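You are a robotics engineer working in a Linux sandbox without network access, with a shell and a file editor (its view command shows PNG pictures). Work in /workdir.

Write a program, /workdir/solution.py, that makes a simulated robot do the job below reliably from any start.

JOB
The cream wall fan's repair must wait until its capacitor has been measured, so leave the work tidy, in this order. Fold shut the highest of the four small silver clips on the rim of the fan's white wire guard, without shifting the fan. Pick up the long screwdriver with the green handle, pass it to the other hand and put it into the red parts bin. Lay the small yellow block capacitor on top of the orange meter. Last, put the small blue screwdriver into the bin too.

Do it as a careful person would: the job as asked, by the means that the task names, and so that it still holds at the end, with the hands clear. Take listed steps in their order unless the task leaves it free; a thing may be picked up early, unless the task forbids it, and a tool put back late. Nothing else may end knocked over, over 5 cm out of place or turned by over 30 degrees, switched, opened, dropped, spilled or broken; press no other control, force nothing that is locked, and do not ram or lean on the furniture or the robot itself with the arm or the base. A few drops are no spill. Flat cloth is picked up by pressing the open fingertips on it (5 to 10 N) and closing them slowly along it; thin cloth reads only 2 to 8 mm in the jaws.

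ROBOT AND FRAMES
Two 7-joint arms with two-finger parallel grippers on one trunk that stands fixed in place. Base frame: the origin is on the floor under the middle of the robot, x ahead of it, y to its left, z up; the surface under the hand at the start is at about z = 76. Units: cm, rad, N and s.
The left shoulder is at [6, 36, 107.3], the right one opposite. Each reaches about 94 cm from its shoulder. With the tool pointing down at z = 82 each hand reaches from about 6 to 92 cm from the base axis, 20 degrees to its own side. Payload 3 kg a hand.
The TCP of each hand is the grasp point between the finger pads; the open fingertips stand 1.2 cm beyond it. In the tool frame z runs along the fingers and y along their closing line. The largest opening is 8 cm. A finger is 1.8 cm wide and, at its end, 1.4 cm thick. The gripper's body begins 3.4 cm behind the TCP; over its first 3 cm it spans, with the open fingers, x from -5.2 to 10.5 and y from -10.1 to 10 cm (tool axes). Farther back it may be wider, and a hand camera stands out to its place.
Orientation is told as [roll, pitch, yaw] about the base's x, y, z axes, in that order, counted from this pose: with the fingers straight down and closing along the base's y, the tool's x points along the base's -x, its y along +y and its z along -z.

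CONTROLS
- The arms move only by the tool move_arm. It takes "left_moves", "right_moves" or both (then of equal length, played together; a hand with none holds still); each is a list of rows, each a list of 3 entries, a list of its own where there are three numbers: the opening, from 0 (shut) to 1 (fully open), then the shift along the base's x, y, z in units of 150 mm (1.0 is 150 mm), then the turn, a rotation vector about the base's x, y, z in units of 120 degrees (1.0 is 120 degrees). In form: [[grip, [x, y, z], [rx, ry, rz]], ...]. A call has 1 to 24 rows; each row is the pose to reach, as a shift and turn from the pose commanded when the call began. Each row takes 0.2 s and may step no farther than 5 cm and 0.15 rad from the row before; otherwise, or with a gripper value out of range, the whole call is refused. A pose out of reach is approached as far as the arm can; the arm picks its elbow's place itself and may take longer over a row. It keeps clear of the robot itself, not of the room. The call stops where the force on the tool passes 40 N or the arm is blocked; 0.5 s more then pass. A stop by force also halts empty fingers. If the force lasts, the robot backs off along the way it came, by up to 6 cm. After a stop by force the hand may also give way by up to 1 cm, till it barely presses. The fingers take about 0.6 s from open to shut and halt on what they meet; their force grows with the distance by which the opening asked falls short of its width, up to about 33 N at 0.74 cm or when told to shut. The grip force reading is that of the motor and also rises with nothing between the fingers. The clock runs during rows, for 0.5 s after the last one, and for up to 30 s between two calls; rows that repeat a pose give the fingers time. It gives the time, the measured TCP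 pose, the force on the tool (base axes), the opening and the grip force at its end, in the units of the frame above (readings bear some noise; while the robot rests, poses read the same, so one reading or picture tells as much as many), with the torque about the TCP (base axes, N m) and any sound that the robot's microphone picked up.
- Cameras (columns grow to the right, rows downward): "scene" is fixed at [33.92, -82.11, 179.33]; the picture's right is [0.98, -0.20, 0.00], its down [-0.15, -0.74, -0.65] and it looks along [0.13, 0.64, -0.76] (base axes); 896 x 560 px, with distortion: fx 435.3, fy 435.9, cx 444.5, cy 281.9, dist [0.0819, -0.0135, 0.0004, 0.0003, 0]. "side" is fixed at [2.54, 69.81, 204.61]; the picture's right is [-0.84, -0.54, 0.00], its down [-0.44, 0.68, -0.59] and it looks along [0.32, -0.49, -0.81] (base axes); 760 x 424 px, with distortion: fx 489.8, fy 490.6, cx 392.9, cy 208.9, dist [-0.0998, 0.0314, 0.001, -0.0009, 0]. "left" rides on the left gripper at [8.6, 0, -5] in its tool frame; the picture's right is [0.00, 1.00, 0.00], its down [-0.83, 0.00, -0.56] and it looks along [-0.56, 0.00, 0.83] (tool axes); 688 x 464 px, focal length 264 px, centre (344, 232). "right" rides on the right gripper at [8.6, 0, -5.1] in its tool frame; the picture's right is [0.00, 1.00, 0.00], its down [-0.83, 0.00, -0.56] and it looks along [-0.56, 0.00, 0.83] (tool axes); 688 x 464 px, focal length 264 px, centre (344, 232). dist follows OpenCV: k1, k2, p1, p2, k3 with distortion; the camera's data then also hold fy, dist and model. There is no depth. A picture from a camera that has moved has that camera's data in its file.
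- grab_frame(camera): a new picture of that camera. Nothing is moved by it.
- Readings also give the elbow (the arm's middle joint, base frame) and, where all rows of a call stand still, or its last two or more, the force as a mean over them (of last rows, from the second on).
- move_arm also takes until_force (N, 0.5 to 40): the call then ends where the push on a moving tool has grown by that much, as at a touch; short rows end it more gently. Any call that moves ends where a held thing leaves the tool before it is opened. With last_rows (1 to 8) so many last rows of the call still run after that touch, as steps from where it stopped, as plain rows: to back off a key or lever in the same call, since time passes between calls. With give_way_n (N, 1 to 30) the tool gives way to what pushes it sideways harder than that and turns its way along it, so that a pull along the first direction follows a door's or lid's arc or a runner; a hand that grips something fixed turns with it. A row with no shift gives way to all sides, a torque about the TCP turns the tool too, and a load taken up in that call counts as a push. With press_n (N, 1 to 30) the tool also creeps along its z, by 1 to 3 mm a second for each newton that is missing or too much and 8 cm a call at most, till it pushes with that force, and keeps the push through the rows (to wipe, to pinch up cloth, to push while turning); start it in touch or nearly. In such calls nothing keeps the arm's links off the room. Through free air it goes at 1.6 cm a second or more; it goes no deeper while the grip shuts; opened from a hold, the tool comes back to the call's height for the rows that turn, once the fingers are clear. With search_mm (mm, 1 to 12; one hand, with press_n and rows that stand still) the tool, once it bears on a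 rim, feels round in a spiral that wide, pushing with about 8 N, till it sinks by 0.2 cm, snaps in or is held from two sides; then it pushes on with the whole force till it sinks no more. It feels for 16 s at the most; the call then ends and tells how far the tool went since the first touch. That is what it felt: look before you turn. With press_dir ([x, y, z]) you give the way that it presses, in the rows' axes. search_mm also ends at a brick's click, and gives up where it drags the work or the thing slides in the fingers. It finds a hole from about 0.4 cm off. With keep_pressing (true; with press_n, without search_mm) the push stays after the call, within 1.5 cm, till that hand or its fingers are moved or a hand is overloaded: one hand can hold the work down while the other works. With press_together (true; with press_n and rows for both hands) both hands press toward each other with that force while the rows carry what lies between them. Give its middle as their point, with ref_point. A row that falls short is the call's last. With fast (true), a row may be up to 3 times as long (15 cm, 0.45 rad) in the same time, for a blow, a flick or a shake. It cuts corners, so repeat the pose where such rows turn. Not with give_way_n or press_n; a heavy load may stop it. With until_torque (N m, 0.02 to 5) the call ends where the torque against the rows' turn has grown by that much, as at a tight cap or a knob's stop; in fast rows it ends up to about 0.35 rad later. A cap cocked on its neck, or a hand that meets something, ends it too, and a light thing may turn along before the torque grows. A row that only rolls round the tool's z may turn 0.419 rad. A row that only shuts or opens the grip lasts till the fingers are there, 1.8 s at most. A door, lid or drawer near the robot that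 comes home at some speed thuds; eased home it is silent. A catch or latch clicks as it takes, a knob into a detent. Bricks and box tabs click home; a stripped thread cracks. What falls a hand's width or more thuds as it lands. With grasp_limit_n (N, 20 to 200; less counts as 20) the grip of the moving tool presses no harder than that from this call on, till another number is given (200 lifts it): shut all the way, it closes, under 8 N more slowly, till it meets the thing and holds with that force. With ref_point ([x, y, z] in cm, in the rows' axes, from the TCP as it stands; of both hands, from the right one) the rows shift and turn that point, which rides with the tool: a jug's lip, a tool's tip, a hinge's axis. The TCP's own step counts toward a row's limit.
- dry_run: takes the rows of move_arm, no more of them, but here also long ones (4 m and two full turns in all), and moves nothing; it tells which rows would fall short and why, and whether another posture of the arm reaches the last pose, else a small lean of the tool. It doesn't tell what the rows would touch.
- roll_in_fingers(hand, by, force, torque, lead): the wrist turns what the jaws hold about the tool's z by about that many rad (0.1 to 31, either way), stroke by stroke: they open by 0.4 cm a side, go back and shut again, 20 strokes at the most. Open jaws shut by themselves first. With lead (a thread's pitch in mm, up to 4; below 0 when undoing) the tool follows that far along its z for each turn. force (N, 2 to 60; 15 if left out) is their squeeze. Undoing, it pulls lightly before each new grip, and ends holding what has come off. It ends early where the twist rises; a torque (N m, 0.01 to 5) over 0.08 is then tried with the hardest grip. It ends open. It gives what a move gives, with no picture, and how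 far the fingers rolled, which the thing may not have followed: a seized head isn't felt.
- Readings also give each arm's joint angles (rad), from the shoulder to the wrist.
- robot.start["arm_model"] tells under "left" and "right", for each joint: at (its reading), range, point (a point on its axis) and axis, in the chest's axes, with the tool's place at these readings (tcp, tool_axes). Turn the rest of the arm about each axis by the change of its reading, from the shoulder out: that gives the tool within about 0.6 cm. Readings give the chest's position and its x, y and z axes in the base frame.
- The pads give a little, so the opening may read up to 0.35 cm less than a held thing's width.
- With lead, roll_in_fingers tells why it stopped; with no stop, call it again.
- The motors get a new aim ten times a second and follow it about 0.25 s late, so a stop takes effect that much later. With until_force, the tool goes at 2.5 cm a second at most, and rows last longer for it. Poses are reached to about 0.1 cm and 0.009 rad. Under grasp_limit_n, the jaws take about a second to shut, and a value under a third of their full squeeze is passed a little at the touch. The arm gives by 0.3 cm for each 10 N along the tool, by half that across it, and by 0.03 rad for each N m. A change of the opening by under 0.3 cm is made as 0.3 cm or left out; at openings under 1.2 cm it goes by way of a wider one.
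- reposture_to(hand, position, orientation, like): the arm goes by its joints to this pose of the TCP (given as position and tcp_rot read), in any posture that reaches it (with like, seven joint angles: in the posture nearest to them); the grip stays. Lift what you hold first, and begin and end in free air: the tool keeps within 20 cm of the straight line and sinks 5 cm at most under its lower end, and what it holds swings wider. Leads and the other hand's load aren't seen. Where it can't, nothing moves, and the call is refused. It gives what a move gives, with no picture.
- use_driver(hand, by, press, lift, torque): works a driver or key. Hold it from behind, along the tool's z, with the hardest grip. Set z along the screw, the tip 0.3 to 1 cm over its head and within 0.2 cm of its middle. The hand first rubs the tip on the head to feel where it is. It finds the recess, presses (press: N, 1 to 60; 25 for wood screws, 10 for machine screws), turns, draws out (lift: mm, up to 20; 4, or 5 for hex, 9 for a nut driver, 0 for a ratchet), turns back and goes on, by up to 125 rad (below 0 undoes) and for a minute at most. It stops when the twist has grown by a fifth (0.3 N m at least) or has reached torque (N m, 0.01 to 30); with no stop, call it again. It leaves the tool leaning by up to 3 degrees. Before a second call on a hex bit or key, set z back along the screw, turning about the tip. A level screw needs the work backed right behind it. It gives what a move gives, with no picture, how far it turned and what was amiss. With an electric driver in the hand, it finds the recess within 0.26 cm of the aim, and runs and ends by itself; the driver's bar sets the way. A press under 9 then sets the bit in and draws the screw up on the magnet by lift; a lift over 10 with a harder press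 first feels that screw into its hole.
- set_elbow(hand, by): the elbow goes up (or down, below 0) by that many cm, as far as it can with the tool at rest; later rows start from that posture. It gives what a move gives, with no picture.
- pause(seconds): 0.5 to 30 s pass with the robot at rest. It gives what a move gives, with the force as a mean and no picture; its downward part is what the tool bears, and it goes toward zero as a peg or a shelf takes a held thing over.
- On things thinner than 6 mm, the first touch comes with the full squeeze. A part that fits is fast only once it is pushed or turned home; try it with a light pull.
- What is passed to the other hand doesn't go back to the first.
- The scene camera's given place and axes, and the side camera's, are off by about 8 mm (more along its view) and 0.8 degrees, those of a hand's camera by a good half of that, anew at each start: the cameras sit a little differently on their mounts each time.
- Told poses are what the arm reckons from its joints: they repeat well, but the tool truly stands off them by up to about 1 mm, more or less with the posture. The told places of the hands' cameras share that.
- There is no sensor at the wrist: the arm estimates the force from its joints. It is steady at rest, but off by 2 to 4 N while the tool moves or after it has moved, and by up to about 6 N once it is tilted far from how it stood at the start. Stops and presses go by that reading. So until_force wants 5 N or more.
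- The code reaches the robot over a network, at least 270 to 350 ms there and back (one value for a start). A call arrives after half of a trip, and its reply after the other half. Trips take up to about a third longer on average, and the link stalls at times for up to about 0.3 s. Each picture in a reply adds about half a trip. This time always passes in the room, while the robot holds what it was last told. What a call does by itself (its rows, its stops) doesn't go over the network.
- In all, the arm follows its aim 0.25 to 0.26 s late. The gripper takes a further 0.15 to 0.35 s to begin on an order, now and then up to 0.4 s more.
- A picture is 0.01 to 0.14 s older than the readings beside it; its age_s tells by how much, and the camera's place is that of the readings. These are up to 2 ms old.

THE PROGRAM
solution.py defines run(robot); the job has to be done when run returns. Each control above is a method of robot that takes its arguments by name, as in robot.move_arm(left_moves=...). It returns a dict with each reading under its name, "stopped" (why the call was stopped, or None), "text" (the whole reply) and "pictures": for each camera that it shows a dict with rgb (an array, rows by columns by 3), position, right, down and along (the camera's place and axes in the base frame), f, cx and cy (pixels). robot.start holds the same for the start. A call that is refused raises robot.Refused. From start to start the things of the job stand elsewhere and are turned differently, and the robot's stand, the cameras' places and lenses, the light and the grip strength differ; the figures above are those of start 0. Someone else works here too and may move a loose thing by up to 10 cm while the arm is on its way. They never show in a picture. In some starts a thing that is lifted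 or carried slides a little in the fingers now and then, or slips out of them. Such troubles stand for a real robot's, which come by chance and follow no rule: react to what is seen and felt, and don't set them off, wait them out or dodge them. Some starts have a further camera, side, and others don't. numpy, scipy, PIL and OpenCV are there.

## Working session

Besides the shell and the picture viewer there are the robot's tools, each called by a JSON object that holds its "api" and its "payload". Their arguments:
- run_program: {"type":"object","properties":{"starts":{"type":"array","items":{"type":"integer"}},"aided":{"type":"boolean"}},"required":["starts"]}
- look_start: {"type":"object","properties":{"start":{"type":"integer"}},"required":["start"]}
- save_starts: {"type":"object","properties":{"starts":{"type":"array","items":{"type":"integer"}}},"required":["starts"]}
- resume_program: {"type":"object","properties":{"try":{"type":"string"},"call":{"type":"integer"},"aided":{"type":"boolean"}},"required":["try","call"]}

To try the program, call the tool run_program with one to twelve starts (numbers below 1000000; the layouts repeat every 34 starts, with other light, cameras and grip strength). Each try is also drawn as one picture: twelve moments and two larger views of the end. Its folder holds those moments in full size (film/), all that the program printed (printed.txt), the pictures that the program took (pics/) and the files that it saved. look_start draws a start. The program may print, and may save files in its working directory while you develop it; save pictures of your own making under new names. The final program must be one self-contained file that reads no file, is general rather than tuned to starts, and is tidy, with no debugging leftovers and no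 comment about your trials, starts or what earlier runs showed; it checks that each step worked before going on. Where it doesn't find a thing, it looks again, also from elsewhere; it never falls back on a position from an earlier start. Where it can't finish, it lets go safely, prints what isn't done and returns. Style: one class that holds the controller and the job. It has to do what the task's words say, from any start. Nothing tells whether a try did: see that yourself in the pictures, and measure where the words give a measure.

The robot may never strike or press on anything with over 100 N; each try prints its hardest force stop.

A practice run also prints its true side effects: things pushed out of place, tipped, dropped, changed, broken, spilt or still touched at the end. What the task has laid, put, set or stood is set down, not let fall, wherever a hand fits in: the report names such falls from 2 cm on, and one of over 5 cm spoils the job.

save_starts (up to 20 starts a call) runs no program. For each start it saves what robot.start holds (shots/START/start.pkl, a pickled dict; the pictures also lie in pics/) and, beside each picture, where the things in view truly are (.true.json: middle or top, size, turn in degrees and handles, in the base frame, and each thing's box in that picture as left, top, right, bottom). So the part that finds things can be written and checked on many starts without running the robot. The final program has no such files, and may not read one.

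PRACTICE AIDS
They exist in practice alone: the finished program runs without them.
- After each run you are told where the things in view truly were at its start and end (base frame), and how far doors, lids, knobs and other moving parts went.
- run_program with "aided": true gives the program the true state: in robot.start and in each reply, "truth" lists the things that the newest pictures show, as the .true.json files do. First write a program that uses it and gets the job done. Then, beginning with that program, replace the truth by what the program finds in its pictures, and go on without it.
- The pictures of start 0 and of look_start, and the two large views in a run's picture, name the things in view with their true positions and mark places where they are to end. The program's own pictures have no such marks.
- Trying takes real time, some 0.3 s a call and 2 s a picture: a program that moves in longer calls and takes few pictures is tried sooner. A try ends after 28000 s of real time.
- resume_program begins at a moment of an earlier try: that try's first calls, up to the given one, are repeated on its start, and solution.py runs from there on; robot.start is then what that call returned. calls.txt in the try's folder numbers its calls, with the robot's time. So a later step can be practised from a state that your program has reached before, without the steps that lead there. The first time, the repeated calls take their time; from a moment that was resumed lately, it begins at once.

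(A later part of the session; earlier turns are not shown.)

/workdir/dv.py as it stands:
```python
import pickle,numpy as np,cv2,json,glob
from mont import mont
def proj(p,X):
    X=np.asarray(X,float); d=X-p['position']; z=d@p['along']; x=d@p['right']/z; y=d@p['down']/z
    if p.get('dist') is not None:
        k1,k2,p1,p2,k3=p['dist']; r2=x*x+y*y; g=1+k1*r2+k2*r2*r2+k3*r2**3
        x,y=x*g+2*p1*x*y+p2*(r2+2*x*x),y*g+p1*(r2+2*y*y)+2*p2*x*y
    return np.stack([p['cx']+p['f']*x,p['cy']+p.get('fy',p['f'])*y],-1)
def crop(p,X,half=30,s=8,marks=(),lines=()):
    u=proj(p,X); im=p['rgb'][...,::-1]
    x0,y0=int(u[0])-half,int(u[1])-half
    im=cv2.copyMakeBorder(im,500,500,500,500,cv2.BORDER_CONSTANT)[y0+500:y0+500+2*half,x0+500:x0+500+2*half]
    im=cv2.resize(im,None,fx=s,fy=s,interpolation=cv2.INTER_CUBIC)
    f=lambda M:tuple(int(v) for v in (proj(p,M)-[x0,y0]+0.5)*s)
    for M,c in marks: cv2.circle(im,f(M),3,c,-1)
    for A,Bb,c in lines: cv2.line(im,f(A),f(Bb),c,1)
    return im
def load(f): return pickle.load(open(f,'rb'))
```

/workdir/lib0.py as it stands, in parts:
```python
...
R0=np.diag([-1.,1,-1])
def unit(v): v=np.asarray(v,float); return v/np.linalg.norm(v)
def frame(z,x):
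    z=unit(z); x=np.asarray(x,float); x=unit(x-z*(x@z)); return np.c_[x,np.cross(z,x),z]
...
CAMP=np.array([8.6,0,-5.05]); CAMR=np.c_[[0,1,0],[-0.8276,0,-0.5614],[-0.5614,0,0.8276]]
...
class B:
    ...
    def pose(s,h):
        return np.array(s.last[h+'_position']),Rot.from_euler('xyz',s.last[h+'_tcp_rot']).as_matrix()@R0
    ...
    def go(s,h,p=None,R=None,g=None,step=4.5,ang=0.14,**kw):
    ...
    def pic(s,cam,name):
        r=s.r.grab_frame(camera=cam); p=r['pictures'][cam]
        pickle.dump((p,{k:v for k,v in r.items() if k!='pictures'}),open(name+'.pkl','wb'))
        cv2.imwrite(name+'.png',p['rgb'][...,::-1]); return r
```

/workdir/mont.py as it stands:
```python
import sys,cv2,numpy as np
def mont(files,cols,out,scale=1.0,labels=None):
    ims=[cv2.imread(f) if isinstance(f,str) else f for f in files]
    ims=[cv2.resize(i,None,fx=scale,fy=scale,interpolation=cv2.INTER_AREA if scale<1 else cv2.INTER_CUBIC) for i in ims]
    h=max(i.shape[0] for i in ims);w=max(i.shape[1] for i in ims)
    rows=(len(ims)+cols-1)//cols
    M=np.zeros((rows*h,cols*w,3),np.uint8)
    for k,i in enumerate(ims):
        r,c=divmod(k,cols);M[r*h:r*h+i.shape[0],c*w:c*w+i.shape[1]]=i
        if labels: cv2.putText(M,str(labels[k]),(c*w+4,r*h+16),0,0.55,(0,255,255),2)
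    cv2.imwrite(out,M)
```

View /workdir/v/a.png

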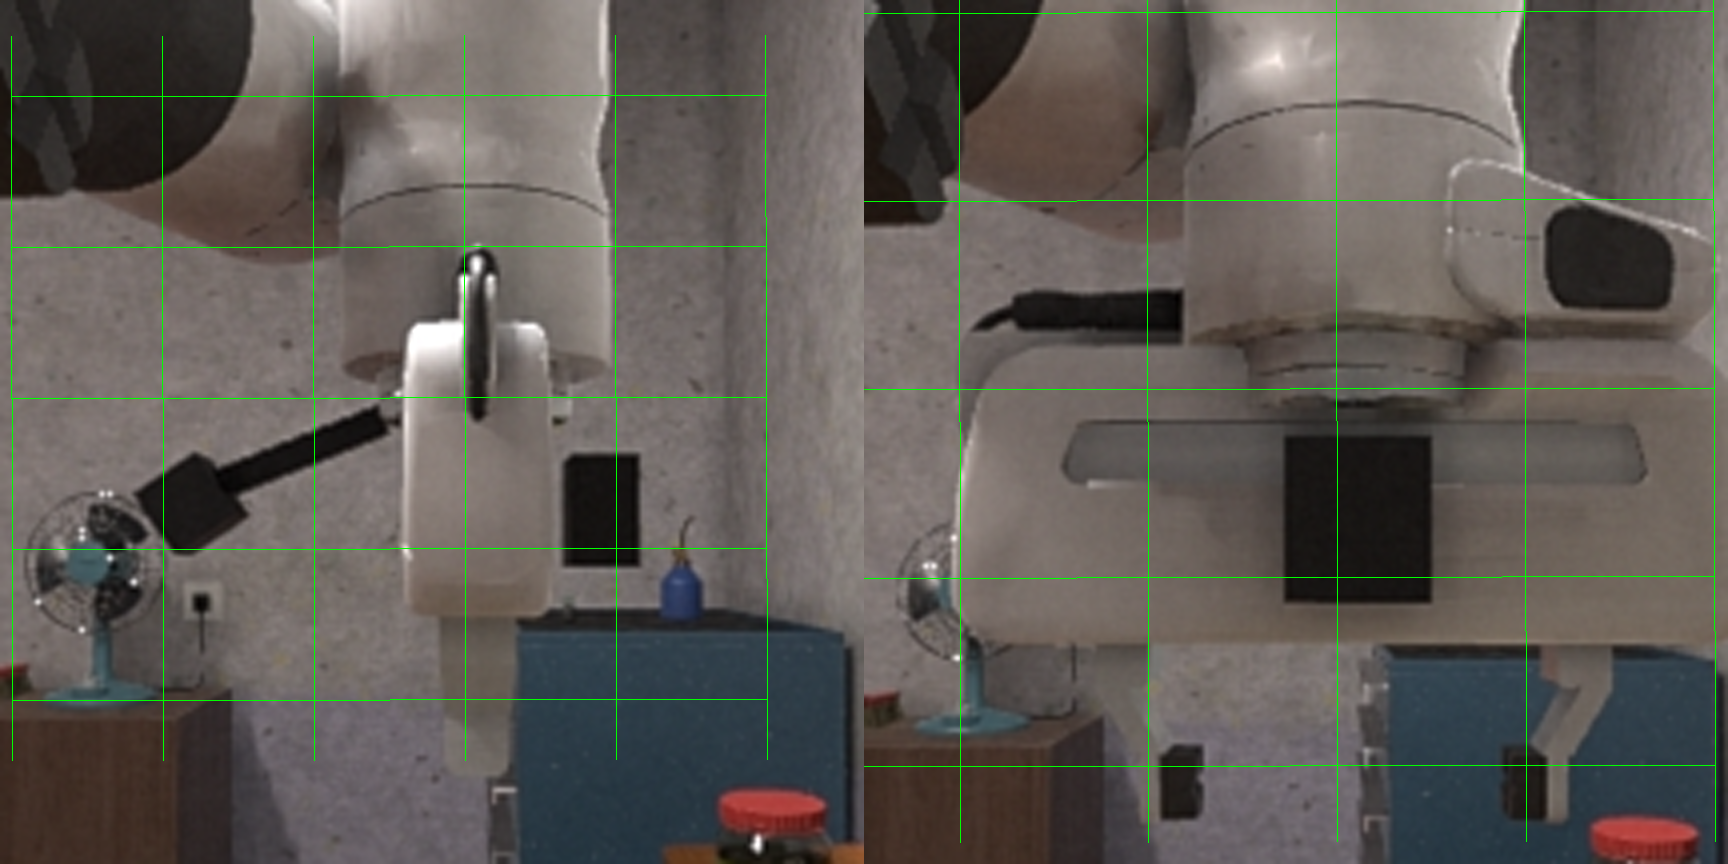

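View /workdir/v/b.png

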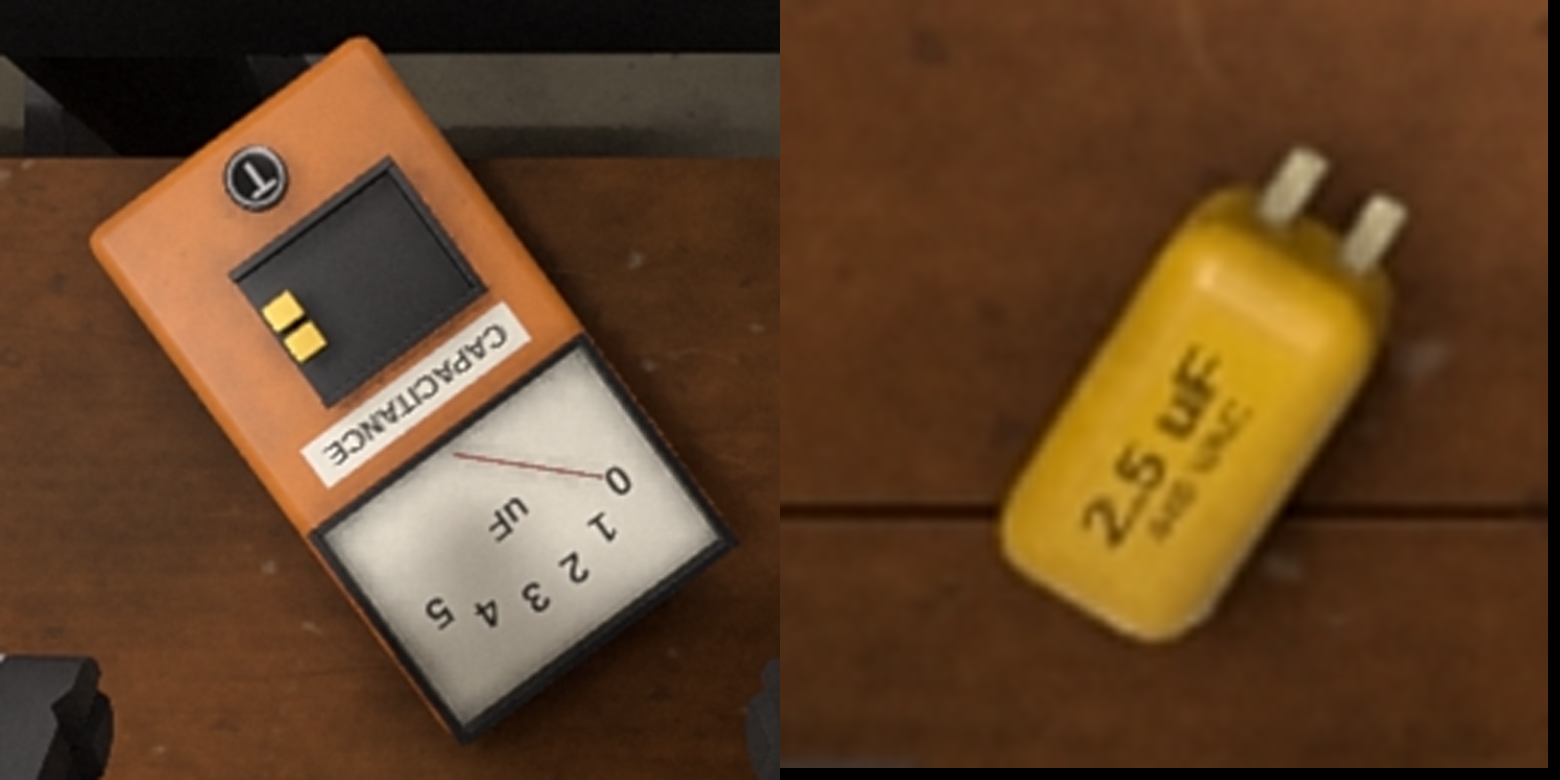

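```bash
cd /workdir; cat >> lib0.py <<'E'
def skew(w): return np.array([[0,-w[2],w[1]],[w[2],0,-w[0]],[-w[1],w[0],0]])
class Arm:
    def __init__(s,start,h):
        m=start['arm_model'][h]; C=np.array(start['chest axes']).T; o=np.array(start['chest position'])
        s.at=np.array(m['at']); s.lim=np.array(m['range']); s.P=np.array(m['point'])@C.T+o
        s.A=np.array([unit(a) for a in m['axis']])@C.T; s.tcp=C@m['tcp']+o
        s.R=Rot.from_matrix(C@np.array(m['tool_axes']).T).as_matrix()
        s.K=[skew(a) for a in s.A]; s.K2=[k@k for k in s.K]
    def fk(s,q):
        R=np.eye(3); t=np.zeros(3); P=np.empty((7,3)); A=np.empty((7,3))
        for i,d in enumerate(q-s.at):
            P[i]=R@s.P[i]+t; A[i]=R@s.A[i]
            R=R@(np.eye(3)+np.sin(d)*s.K[i]+(1-np.cos(d))*s.K2[i]); t=P[i]-R@s.P[i]
        return R@s.tcp+t,R@s.R,P,A
    def ik1(s,p,R,q):
        q=np.array(q,float); mid=s.lim.mean(1); half=np.ptp(s.lim,axis=1)/2
        for it in range(60):
            t,Q,P,A=s.fk(q)
            e=np.r_[(p-t)/30,Rot.from_matrix(R@Q.T).as_rotvec()]
            J=np.r_[np.cross(A,t-P).T/30,A.T]
            Ji=J.T@np.linalg.inv(J@J.T+1e-3*np.eye(6))
            u=(q-mid)/half; g=-2*u**9; g[2]-=0.5*q[2]; g[4]-=0.03*q[4]
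            dq=Ji@e; 
            if it<45:
                n=np.linalg.svd(J)[2][-1]; dq+=0.6*n*(n@g)
            m=np.abs(dq).max()
            q=np.clip(q+dq*min(1,0.4/(m+1e-9)),s.lim[:,0]+0.02,s.lim[:,1]-0.02); q[3]=max(q[3],0.47)
            if m<5e-4: break
        t,Q,P,A=s.fk(q)
        err=np.linalg.norm(p-t)+30*Rot.from_matrix(R@Q.T).magnitude()
        return q,err
    def ik(s,p,R):
        best=None
        for q7 in(0.5,-2.2):
            q=s.at.copy(); q[1]=0.3; q[2]=0; q[6]=q7
            q,err=s.ik1(np.asarray(p,float),R,q)
            c=err*10+(((q-s.lim.mean(1))/(np.ptp(s.lim,axis=1)/2))**8).sum()+0.3*q[2]**2
            if best is None or c<best[0]: best=(c,q,err)
        return best[1],best[2]
def swing(b,h,p,R):
    q,err=b.arms[h].ik(p,R)
    try:
        b.last=b.r.reposture_to(hand=h,position=[float(v) for v in p],orientation=[float(v) for v in Rot.from_matrix(R@R0).as_euler('xyz')],like=[float(v) for v in q])
    except b.r.Refused as e:
        print('refused',h,np.round(p,1),np.round(q,2),round(err,2),e); return False
    t,Q=b.pose(h)
    print('swing',h,np.round(p,1),'ikerr',round(err,2),'err',np.round(t-p,2),round(Rot.from_matrix(Q@R.T).magnitude(),3),'dq',np.round(np.array(b.last[h+'_joint angles'])-q,2),b.last['stopped'],b.last['clock'])
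    return True
def setup(robot):
    b=B(robot); b.arms={h:Arm(robot.start,h) for h in('left','right')}; return b
def tilt(yaw,pitch=0,roll=0):
    return Rot.from_euler('ZYX',[yaw,pitch,roll],degrees=True).as_matrix()@R0
E
cat lib0.py > solution.py; cat >> solution.py <<'E'
def run(robot):
    b=setup(robot)
    for h,o,sg,c in(('left','right',1,np.array([52,45,76.])),('right','left',-1,np.array([50,5,76.]))):
        swing(b,o,[35,-sg*55,118],tilt(0))
        k=0
        for yaw,pitch,roll,d in[(0,0,0,30),(0,34,0,30),(0,34,25,26),(0,34,-25,26),(-80*sg,34,0,28),(-80*sg,0,0,30),(-160*sg,34,0,28),(-160*sg,10,0,28),(60*sg,34,0,26),(60*sg,5,0,30),(0,50,0,38)]:
            if h=='right' and yaw<0: yaw=-35
            R=tilt(yaw,pitch,roll); p=c-R@CAMR[:,2]*d-R@CAMP
            if swing(b,h,p,R): b.pic(h,f'cal_{h}{k}')
            k+=1
        for g in(0.7,0.4,0):
            b.go(h,g=g); b.pic(h,f'fin_{h}{int(g*10)}')
        b.go(h,g=1)
    swing(b,'right',[35,-55,118],tilt(0))
    swing(b,'left',[55,30,120],tilt(0))
    piv=np.array([79.0,22.5,105.7]); tan=unit([0.11,-0.83,0.54]); ax=unit([0.77,0.41,0.47]); ax=unit(ax-tan*(ax@tan)); rad=np.cross(tan,ax)
    def T(beta):
        b_=np.radians(beta); return frame(-rad*np.cos(b_)+ax*np.sin(b_),-ax)
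    for k,(R,off) in enumerate([(T(0),[0,0,8]),(T(0),[2,0,4]),(T(-25),[6,0,6]),(T(-25),[6,6,5]),(T(-25),[6,-6,5]),(T(25),[-3,0,4])]):
        b.go('left',piv+ax*off[0]+tan*off[1]+rad*off[2],R); b.pic('left',f'clip{k}')
E
```

```text
(no output)
```

{"api": "run_program", "payload": {"starts": [0], "aided": true}}

```text
start 0: the program ran to its end; ended at 110 s after 72 calls; force stops 0; side effects: none; picture: runs/005_start0/film.png
truly, at the start (base frame, cm): upper loop-side guard clip middle [78.3, 22.6, 106.0], turned to 80.0 degrees (shut 0.0, open 80.0); green screwdriver middle [83.2, -30.3, 77.4], turned 11.0 degrees; odds bin middle [35.5, -23.6, 82.2], turned -90.0 degrees; old capacitor middle [45.2, 2.3, 76.9], turned 146.0 degrees; capacitor meter middle [30.5, 23.3, 78.3], turned -54.0 degrees; small blue screwdriver middle [47.1, -53.8, 76.8], turned 56.0 degrees
truly, at the end (base frame, cm): upper loop-side guard clip middle [78.3, 22.6, 106.0], turned to 80.0 degrees (shut 0.0, open 80.0); green screwdriver middle [83.2, -30.3, 77.4], turned 11.0 degrees; odds bin middle [35.5, -23.6, 82.2], turned -90.0 degrees; old capacitor middle [45.2, 2.3, 76.9], turned 146.0 degrees; capacitor meter middle [30.5, 23.3, 78.3], turned -54.0 degrees; small blue screwdriver middle [47.1, -53.8, 76.8], turned 56.0 degrees; fan rotor middle [90.8, 15.5, 92.5], turned to -0.0 degrees (shut 0.0, open 360.0); fan head middle [82.0, 9.6, 86.1], turned to 0.1 degrees (shut 0.0, open 35.0); red motor lead middle [75.5, 10.3, 83.2]; fan tilt joint middle [91.2, 5.3, 89.1], turned to -0.0 degrees (shut 0.0, open 25.0); lower loop-side guard clip middle [89.1, 32.2, 82.1], turned to 80.0 degrees (shut 0.0, open 80.0); upper neck-side guard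 clip middle [99.7, -1.8, 95.6], turned to 80.0 degrees (shut 0.0, open 80.0); taped splice middle [71.4, -0.7, 76.5], turned -90.0 degrees; yellow swing lead middle [79.7, -2.7, 77.3]; wall fan middle [94.7, -8.0, 87.8], turned -59.0 degrees; twisted wires in the base middle [89.1, -9.5, 82.7]
truly, parts that move: upper loop-side guard clip turns from 0 (shut) to 80 (open) degrees: 80 at the start, 80 to 80 on the way, 80 at the end; meter test key slides from 0 (shut) to 2 (open) mm: -0 at the start, -0 to -0 on the way, -0 at the end; lower loop-side guard clip turns from 0 (shut) to 80 (open) degrees: 80 at the start, 80 to 80 on the way, 80 at the end; test block lid turns from 0 (shut) to 100 (open) degrees: -0 at the start, -0 to -0 on the way, -0 at the end; meter needle turns from 0 (shut) to 90 (open) degrees: 0 at the start, 0 to 0 on the way, 0 at the end; fan head turns from 0 (shut) to 35 (open) degrees: 0.1 at the start, 0.1 to 0.1 on the way, 0.1 at the end; fan rotor turns from 0 (shut) to 360 (open) degrees: -0 at the start, -0 to -0 on the way, -0 at the end; fan tilt joint turns from 0 (shut) to 25 (open) degrees: -0 at the start, -0 to -0 on the way, -0 at the end
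g right [41.8  5.  95.8] ikerr 0.0 err [-0.04 -0.03 -0.02] 0.006 dq [-0.03 -0.    0.03  0.   -0.02  0.    0.01] None 54.8
swing right [54.2  5.  97. ] ikerr 0.0 err [-0.03  0.03  0.01] 0.004 dq [-0.03 -0.    0.05  0.   -0.03 -0.01  0.01] None 58.0
swing right [53.4 -2.  91.7] ikerr 0.0 err [ 0.01 -0.03 -0.02] 0.006 dq [-0.03 -0.    0.03  0.01 -0.01 -0.01  0.  ] None 60.6
refused right [53.4 12.  91.7] [0.76 1.29 0.07 0.47 0.01 2.17 0.67] 7.52 it found no way there; nothing moved
swing right [50.7  9.2 95. ] ikerr 0.0 err [-0.03 -0.06 -0.02] 0.003 dq [ 0.   -0.   -0.01  0.01  0.   -0.01  0.  ] None 63.9
swing right [48.6 -3.1 95.8] ikerr 0.0 err [ 0.05 -0.03  0.03] 0.004 dq [-0.03  0.    0.03 -0.   -0.   -0.   -0.  ] None 67.3
swing right [46.   6.4 95. ] ikerr 0.0 err [-0.03  0.04 -0.02] 0.007 dq [-0.04  0.    0.05 -0.   -0.01  0.01  0.  ] None 70.1
swing right [53.6  3.7 95.1] ikerr 0.0 err [0.05 0.   0.01] 0.004 dq [-0.04  0.    0.05 -0.   -0.02  0.    0.01] None 72.7
swing right [53.5  2.6 93. ] ikerr 0.0 err [-0.03  0.   -0.02] 0.004 dq [ 0.  0. -0. -0. -0.  0. -0.] None 78.0
swing right [44.7  8.7 96.4] ikerr 0.0 err [ 0.01 -0.03 -0.03] 0.005 dq [-0.02  0.    0.02 -0.   -0.01  0.01  0.01] None 80.3
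refused right [ 62.    5.  102.7] [0.39 1.27 0.61 0.47 0.01 2.31 0.8 ] 15.66 it found no way there; nothing moved
go right [44.7  8.7 96.4] err [-0.01  0.02  0.  ] 0.003 F [1.2, -0.5, 0.9] w 5.62 None t 82.7
go right [44.7  8.7 96.4] err [0. 0. 0.] 0.0 F [1.2, -0.4, 0.8] w 3.2 None t 84.6
go right [44.7  8.7 96.4] err [0. 0. 0.] 0.0 F [1.2, -0.4, 0.8] w 0.0 None t 86.6
go right [44.7  8.7 96.4] err [0. 0. 0.] 0.0 F [1.2, -0.3, 0.7] w 8.0 None t 89.0
swing right [ 35 -55 118] ikerr 0.0 err [-0.07 -0.02 -0.01] 0.005 dq [ 0.03 -0.   -0.02  0.   -0.01 -0.    0.01] None 92.7
swing left [ 55  30 120] ikerr 0.0 err [ 0.03 -0.02 -0.01] 0.003 dq [-0.01  0.    0.01 -0.   -0.   -0.    0.  ] None 95.0
go left [ 74.   25.5 111.2] err [-0.08  0.05  0.12] 0.002 F [-0.8, 0.7, 1.0] w 7.96 None t 97.3
go left [ 78.1  24.8 109.4] err [ 0.02 -0.04 -0.07] 0.002 F [-2.3, 1.4, 0.6] w 7.96 None t 99.1
go left [ 79.9  27.2 112.7] err [ 0.03 -0.02 -0.06] 0.003 F [-1.1, -0.4, -0.6] w 7.96 None t 101.3
go left [ 81.2  21.8 115.3] err [0.01 0.   0.03] 0.002 F [-3.0, 0.0, -1.9] w 7.96 None t 103.1
go left [ 79.9  31.8 108.8] err [ 0.01  0.   -0.03] 0.005 F [-0.9, 1.8, -0.4] w 7.96 None t 105.0
go left [ 74.2  22.7 107. ] err [0.02 0.16 0.03] 0.008 F [-1.7, 1.8, 1.6] w 7.96 None t 109.1
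```

```bash
cd /workdir; cat > sfm.py <<'E'
from dv import *
from lib0 import *
from scipy.optimize import least_squares
import itertools
def corr(p,c):
    M=np.c_[p['right'],p['down'],p['along']]; M=Rot.from_matrix(M).as_matrix()
    q=dict(p); N=M@Rot.from_rotvec(c[3:6]).as_matrix()
    q['position']=p['position']+M@c[:3]; q['right'],q['down'],q['along']=N.T; return q
def ray(p,u):
    u=np.asarray(u,float); return p['along']+((u[...,:1]-p['cx'])*p['right']+(u[...,1:]-p['cy'])*p['down'])/p['f']
def onz(p,u,z):
    d=ray(p,u); return p['position']+d*((z-p['position'][2])/d[...,2:])
def calib(P,ctr,res=0.08,half=22):
    g=np.arange(-half,half,res); X,Y=np.meshgrid(g+ctr[0],g+ctr[1],indexing='ij'); W=np.stack([X,Y,X*0+76],-1)
    c=np.zeros(7)
    for rnd,sr in enumerate((18,5)):
        O=[];V=[]
        for p in P:
            u=proj(corr(p,c),W).astype('f4'); im=np.log(p['rgb'].astype('f4').sum(2)+10)
            o=cv2.remap(im,u[...,0],u[...,1],cv2.INTER_CUBIC); o=cv2.GaussianBlur(o,(0,0),1)-cv2.GaussianBlur(o,(0,0),6)
            O.append(o); V.append((u[...,0]>20)&(u[...,0]<668)&(u[...,1]>20)&(u[...,1]<285))
        obs=[];h=14
        for i,j in itertools.combinations(range(len(P)),2):
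            pts=cv2.goodFeaturesToTrack(O[i],150,0.001,14,mask=(V[i]&V[j]).astype('u1'),blockSize=7)
            if pts is None: continue
            for x,y in pts[:,0].astype(int):
                if min(x,y)<h+sr+1 or max(x,y)>len(g)-h-sr-2: continue
                m=cv2.matchTemplate(O[j][y-h-sr:y+h+sr+1,x-h-sr:x+h+sr+1],O[i][y-h:y+h+1,x-h:x+h+1],cv2.TM_CCOEFF_NORMED)
                _,v,_,(a,b)=cv2.minMaxLoc(m)
                if v<0.75 or min(a,b)==0 or max(a,b)==2*sr: continue
                da=0.5*(m[b,a-1]-m[b,a+1])/(m[b,a-1]-2*m[b,a]+m[b,a+1]); db=0.5*(m[b-1,a]-m[b+1,a])/(m[b-1,a]-2*m[b,a]+m[b+1,a])
                A=W[y,x]; Bq=A+np.array([b+db-sr,a+da-sr,0])*res
                obs.append((i,j,*proj(corr(P[i],c),A),*proj(corr(P[j],c),Bq)))
        obs=np.array(obs)
        def f(c):
            Q=[corr(p,c) for p in P]; r=np.zeros((len(obs),2))
            for k,q in enumerate(Q):
                m=obs[:,0]==k; r[m]+=onz(q,obs[m,2:4],76+c[6])[:,:2]
                m=obs[:,1]==k; r[m]-=onz(q,obs[m,4:6],76+c[6])[:,:2]
            return r.ravel()
        s=least_squares(f,c,loss='cauchy',f_scale=0.06); c=s.x
        print(len(obs),np.round(c[:3],3),np.round(np.degrees(c[3:6]),2),'dz',round(c[6],3),'med',np.median(np.abs(s.fun)))
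    return c
if __name__=='__main__':
    out={}
    for h,ctr in(('left',(52,45)),('right',(48,8))):
        P=[load(f)[0] for f in sorted(glob.glob(f'runs/005_start0/cal_{h}*.pkl'))]
        out[h]=calib(P,ctr)
    pickle.dump(out,open('cal0.pkl','wb'))
E
python3 sfm.py; python3 -c "
from sfm import *
c=load('cal0.pkl')['left']
piv=np.array([79.0,22.5,105.7]);t=np.array([.11,-.83,.54])
ims=[]
for k in range(6):
    p=corr(load(f'runs/005_start0/clip{k}.pkl')[0],c)
    ims.append(crop(p,piv,38,8,[(piv,(0,0,255)),([78,22.7,106.2],(0,255,0))],[(piv-t*.6,piv+t*.6,(0,0,255))]))
mont(ims,3,'v/a.png')
mont([f'runs/005_start0/clip{k}.png' for k in range(6)],3,'v/b.png',0.85)
"
```

```text
6914 [-0.371 -0.005  0.414] [-0.26 -0.13 -0.02] dz 0.054 med 0.02244665907974408
7356 [-0.369 -0.004  0.409] [-0.26 -0.14 -0.02] dz 0.055 med 0.02188556667223729
1421 [-0.576  0.41   0.207] [-0.55  0.18 -0.26] dz 0.024 med 0.03505428593726956
1676 [-0.583  0.426  0.182] [-0.53  0.19 -0.29] dz 0.014 med 0.02684255152800219
```

View /workdir/v/a.png

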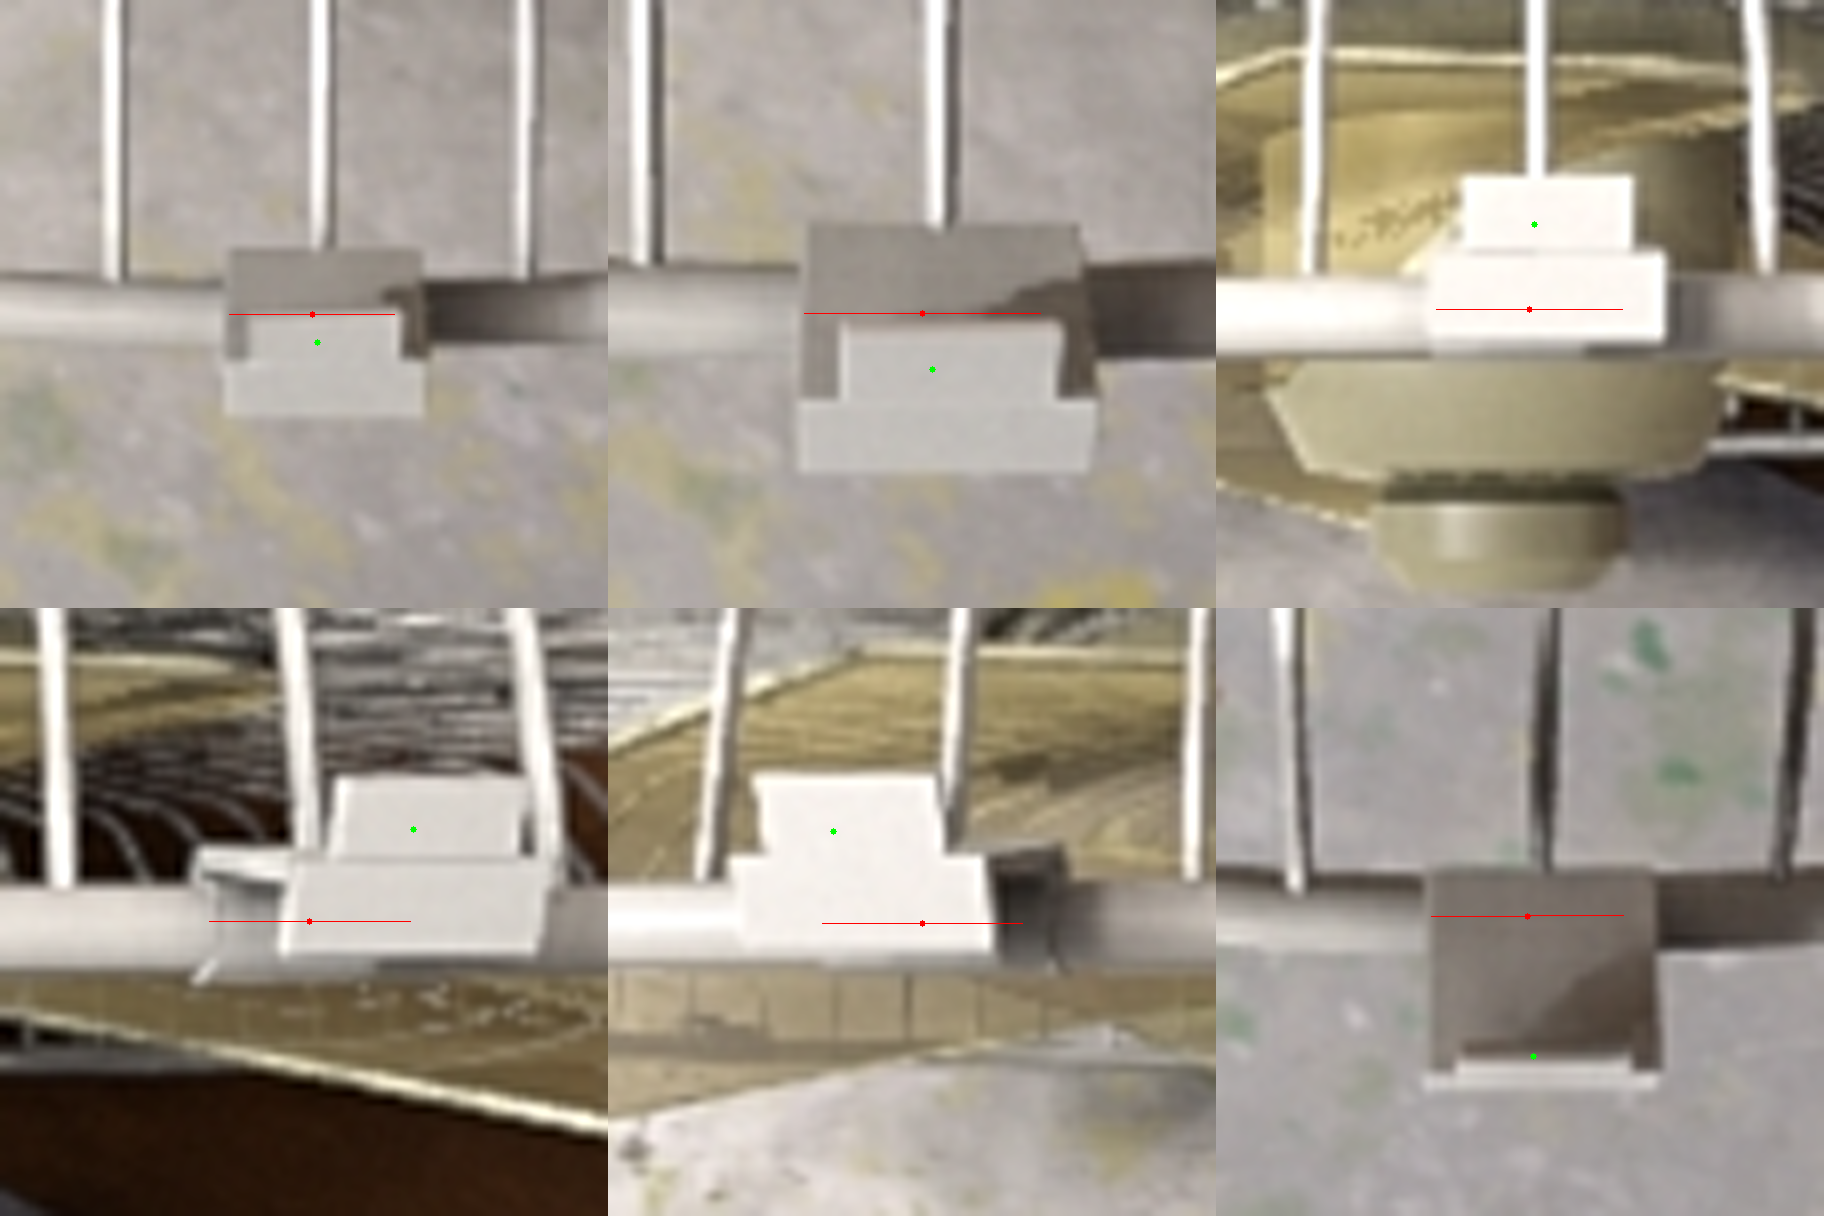

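View /workdir/v/b.png

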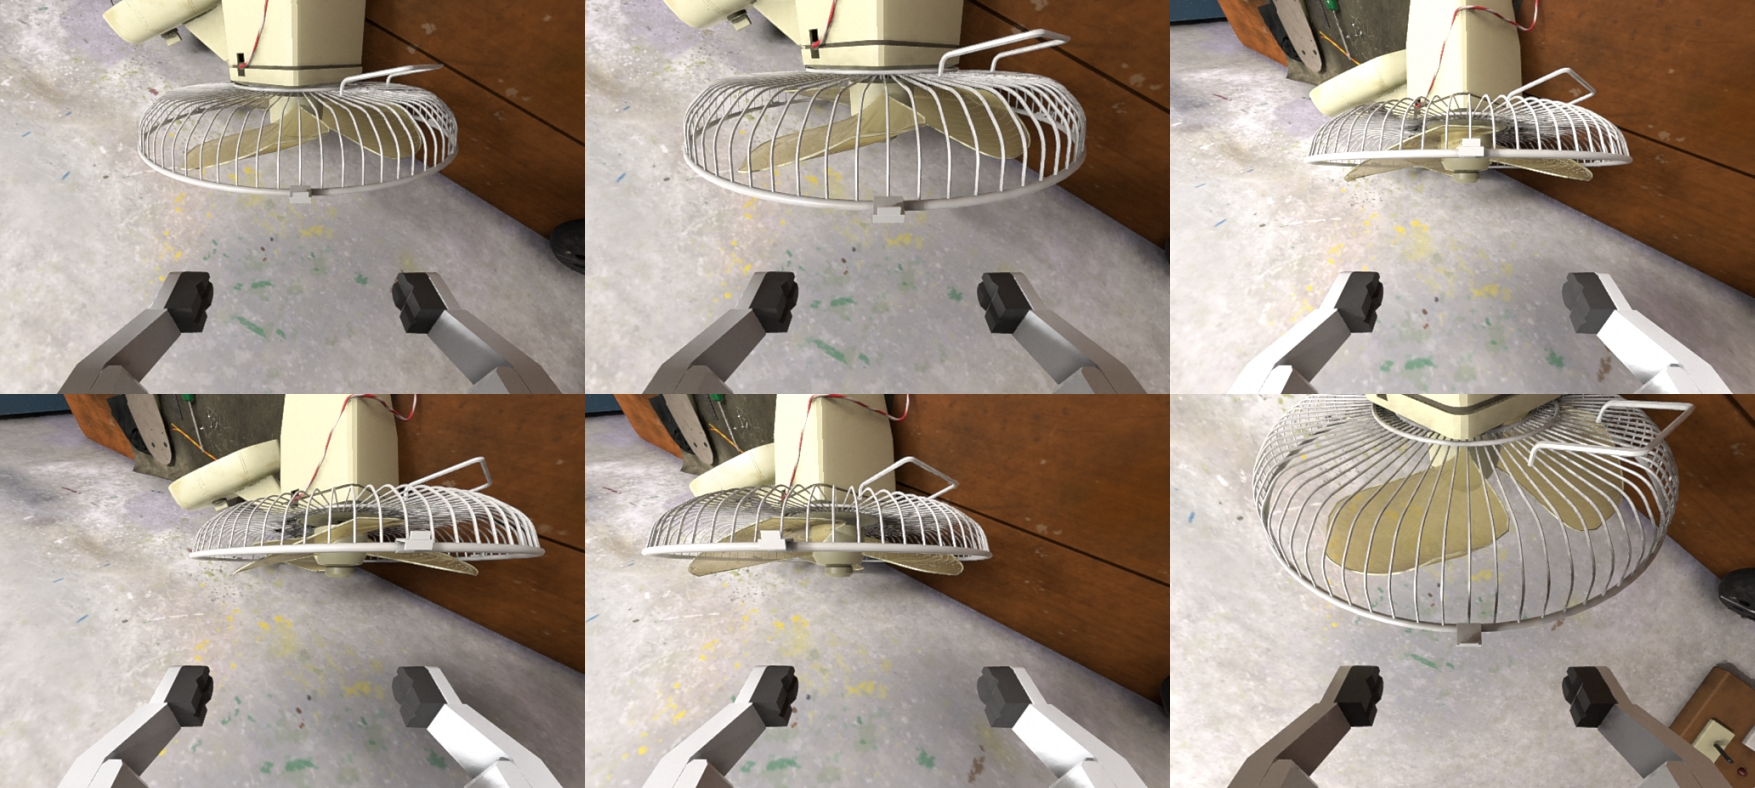

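```bash
cd /workdir; cat > fanfit.py <<'E'
from sfm import *
from scipy.optimize import minimize
from scipy.ndimage import map_coordinates
c=load('cal0.pkl')
P=[corr(load(f)[0],c['left']) for f in sorted(glob.glob('runs/005_start0/clip*.pkl')+glob.glob('runs/003_start0/clip*.pkl'))]
piv=np.array([79.0,22.5,105.7]); tan=unit([0.11,-0.83,0.54]); ax=unit([0.77,0.41,0.47]); ax=unit(ax-tan*(ax@tan)); rad=np.cross(tan,ax)
F0=np.c_[ax,rad,tan]
def grads(p,s):
    g=cv2.GaussianBlur(np.log(p['rgb'].astype('f4').mean(2)+15),(0,0),s); return cv2.Sobel(g,-1,1,0)/8,cv2.Sobel(g,-1,0,1)/8
def model(x):
    F=Rot.from_rotvec(F0@[0,x[3]*.05,x[4]*.05]).as_matrix()@F0; top=piv+F0@x[:3]; R=17.5+x[5]
    return top-F[:,1]*R,F,R
th=np.radians(np.arange(-75,75,1.0))
def score(x,G):
    C,F,R=model(x); X=C+R*(np.cos(th)[:,None]*F[:,1]+np.sin(th)[:,None]*F[:,2]); T=-np.sin(th)[:,None]*F[:,1]+np.cos(th)[:,None]*F[:,2]
    s=0
    for p,(gx,gy) in zip(P,G):
        n=np.cross(X-p['position'],T); n/=np.linalg.norm(n,axis=1)[:,None]
        for sg in(-1,1):
            u=proj(p,X+sg*n*(0.25+x[6]*.2)); d=proj(p,X+n)-proj(p,X); d/=np.linalg.norm(d,axis=1)[:,None]
            v=map_coordinates(gx,u.T[::-1],order=1)*d[:,0]+map_coordinates(gy,u.T[::-1],order=1)*d[:,1]
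            s+=np.tanh(np.abs(v)*8).mean()
    return -s
if __name__=='__main__':
    x=np.array([0,-0.1,0,0,0,0,0.])
    for s in(2.5,1.2,0.7):
        G=[grads(p,s) for p in P]
        best=None
        for k in range(6):
            r=minimize(score,x+np.random.randn(7)*0.15*s*(k>0),args=(G,),method='Nelder-Mead',options=dict(maxfev=1200,initial_simplex=None if 0 else x+np.random.randn(8,7)*0.25*s))
            if best is None or r.fun<best.fun: best=r
        x=best.x; print(s,np.round(x,2),best.fun)
    C,F,R=model(x); print(C,F.T,R,0.25+x[6]*.2); print('pivot in frame',(piv-C)@F)
    for X in([78.3,22.6,106.0],[78,22.7,106.2],[89.1,32.2,82.1],[99.7,-1.8,95.6],[90.8,15.5,92.5],[82.0,9.6,86.1],[91.2,5.3,89.1]): print(np.round((np.array(X)-C)@F,2))
    pickle.dump((C,F,R),open('fan0.pkl','wb'))
E
time python3 fanfit.py
```

```text
2.5 [ 0.33 -0.57  0.27 -0.17  1.07  1.01 -1.2 ] -7.51300074971163
1.2 [ 0.23 -0.42  0.14 -0.09  1.26  1.05 -1.25] -11.337412389947069
0.7 [ 0.23 -0.42  0.14 -0.09  1.25  1.03 -1.25] -12.53605682854822
[91.80764138 15.97995072 93.32353049] [[ 0.73753064  0.43080985  0.52004945]
 [-0.66677111  0.34244824  0.66192559]
 [ 0.10707405 -0.83494435  0.53981763]] 18.531045853200943 -7.095835233339454e-06
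pivot in frame [-0.20075024 18.96484657 -0.13420787]
[-0.52 19.66 -0.13]
[-0.59 20.03 -0.14]
[ -0.85  -0.07 -19.89]
[-0.66 -9.84 16.92]
[-1.38 -0.04 -0.15]
[-13.74  -0.43   0.38]
[-7.25 -6.05  6.57]
real	1m10.302s
user	1m10.192s
sys	0m0.248s
```

```bash
cd /workdir; sed -i 's/(0.25+x\[6\]\*.2)/0.21/; s/x=np.array(\[0,-0.1,0,0,0,0,0.\])/x=np.array([0.1,-0.3,0.1,-0.1,1.2,1.1,0.])/; s/for s in(2.5,1.2,0.7)/for s in(1.3,0.8)/; s/range(6)/range(3)/' fanfit.py; python3 fanfit.py; cat > fanview.py <<'E'
from fanfit import *
C,F,R=load('fan0.pkl')
def W(a,r,t): 
    a,r,t=np.broadcast_arrays(a,r,t); return C+a[...,None]*F[:,0]+r[...,None]*(np.cos(t)[...,None]*F[:,1]+np.sin(t)[...,None]*F[:,2])
# map each candidate (a,r) ring: wire contrast at the angular frequency of the wires
t=np.radians(np.arange(-50,50,0.2))
def ring(p,a,r):
    u=proj(p,W(np.array(a),np.array(r),t)); g=p['rgb'].astype('f4').mean(2)
    return map_coordinates(g,u.T[::-1],order=1)
v=sum(ring(p,-0.8,R-0.05) for p in P[4:])
for N in range(68,92,2):
    z=((v-v.mean())*np.exp(-1j*N*t)).mean(); print(N,round(abs(z),1),round(np.degrees(-np.angle(z))/N,2),end='; ')
E
python3 fanview.py
```

```text
1.3 [-0.    0.1  -0.07  0.03  1.06  1.1  -0.43] -9.981531014961705
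0.8 [-0.01  0.07  0.01  0.03  1.1   1.26 -0.31] -11.52893907424475
[91.3541749  16.03526068 93.25493835] [[ 0.74200997  0.43295196  0.51183377]
 [-0.66106307  0.34563464  0.66598222]
 [ 0.11143083 -0.83251985  0.5426729 ]] 18.764391876052304 0.18835398450990032
pivot in frame [ 1.80341526e-03  1.86895164e+01 -5.06197717e-03]
[-0.32 19.39 -0.  ]
[-4.000e-01  1.975e+01 -1.000e-02]
[ -0.38  -0.35 -19.76]
[ -0.33 -10.12  17.05]
[-1.03 -0.32 -0.03]
[-13.39  -0.81   0.43]
[-6.89 -6.38  6.67]
68 7.8 2.0; 70 4.3 1.34; 72 8.3 -1.01; 74 8.9 -1.71; 76 15.2 2.03; 78 15.8 1.21; 80 33.0 0.34; 82 44.4 0.09; 84 26.2 -0.25; 86 17.6 -1.25; 88 16.2 -1.75; 90 6.6 1.61; 
```

```bash
cd /workdir; cat > fanview.py <<'E'
from fanfit import *
C,F,R=load('fan0.pkl')
C=piv+F[:,1]*0.05-19*F[:,1]; R=19
pickle.dump((C,F,R),open('fan1.pkl','wb')); print(C,F.T)
def W(a,r,t): 
    a,r,t=np.broadcast_arrays(a,r,t); return C+a[...,None]*F[:,0]+r[...,None]*(np.cos(t)[...,None]*F[:,1]+np.sin(t)[...,None]*F[:,2])
t=np.radians(np.arange(-60,60,0.2))
Gs=[cv2.GaussianBlur(p['rgb'].astype('f4').mean(2),(0,0),0.6)-cv2.GaussianBlur(p['rgb'].astype('f4').mean(2),(0,0),3) for p in P]
def ring(a,r):
    X=W(np.array(a),np.array(r),t); return sum(map_coordinates(g,proj(p,X).T[::-1],order=1) for p,g in zip(P,Gs))/len(P)
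v=ring(-0.8,R-0.05)
for N in range(76,88,1):
    z=((v-v.mean())*np.exp(-1j*N*t)).mean(); print(N,round(abs(z),1),round(np.degrees(-np.angle(z))/N,2),end='; ')
print()
for N in (80,):
  A=np.arange(0,-8,-0.2); Rr=np.arange(8,20,0.2)
  M=np.array([[ (ring(a,r)*np.cos(N*t)).mean() for r in Rr] for a in A])
  for i,a in enumerate(A[:32:2]): print(round(a,1),round(Rr[M[2*i].argmax()],1),round(M[2*i].max(),1),end=' | ')
  print()
  for j in range(0,len(Rr),4): print(round(Rr[j],1),round(A[M[:,j].argmax()],1),round(M[:,j].max(),1),end=' | ')
ims=[]
for k in(0,2,4,6,7,8):
    p=P[k]; im=cv2.resize(p['rgb'][...,::-1],None,fx=1.5,fy=1.5,interpolation=cv2.INTER_CUBIC)
    def pl(X,c): cv2.polylines(im,[((proj(p,X)+.5)*1.5).astype('i4')],False,c,1)
    tt=np.linspace(0,6.284,90); pl(W(0.,R,tt),(0,0,255))
    for a in(-6,-12,-18,-24): pl(W(float(a),6.,tt),(255,0,0))
    pl(W(np.array([2.,-26]),0.,0.),(0,255,0))
    ims.append(im[:450,150:800])
mont(ims,3,'v/a.png')
E
python3 fanview.py
```

```text
[91.52714509 15.9502235  93.07963694] [[ 0.74200997  0.43295196  0.51183377]
 [-0.66106307  0.34563464  0.66598222]
 [ 0.11143083 -0.83251985  0.5426729 ]]
76 0.7 -1.84; 77 1.2 -2.21; 78 1.4 2.17; 79 1.3 1.77; 80 1.3 1.09; 81 2.1 0.59; 82 2.9 0.36; 83 3.3 0.22; 84 3.0 0.09; 85 2.2 -0.1; 86 1.6 -0.45; 87 1.4 -0.89; 
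0.0 14.4 0.9 | -0.4 18.8 4.4 | -0.8 18.8 3.9 | -1.2 18.6 5.0 | -1.6 18.6 3.2 | -2.0 18.4 4.7 | -2.4 18.2 4.1 | -2.8 18.0 2.6 | -3.2 17.6 2.3 | -3.6 17.0 4.2 | -4.0 16.6 2.9 | -4.4 15.8 3.9 | -4.8 10.4 1.8 | -5.2 14.8 0.5 | -5.6 16.4 0.5 | -6.0 8.2 0.9 | 
8.0 -2.4 0.8 | 8.8 -5.4 0.7 | 9.6 -4.8 0.7 | 10.4 -4.8 1.8 | 11.2 -4.8 1.1 | 12.0 -4.8 0.9 | 12.8 -2.2 0.6 | 13.6 -4.6 1.0 | 14.4 -4.6 1.6 | 15.2 -4.6 1.9 | 16.0 -4.4 1.5 | 16.8 -3.8 4.5 | 17.6 -3.2 2.3 | 18.4 -2.0 4.7 | 19.2 -2.4 0.2 | 
```

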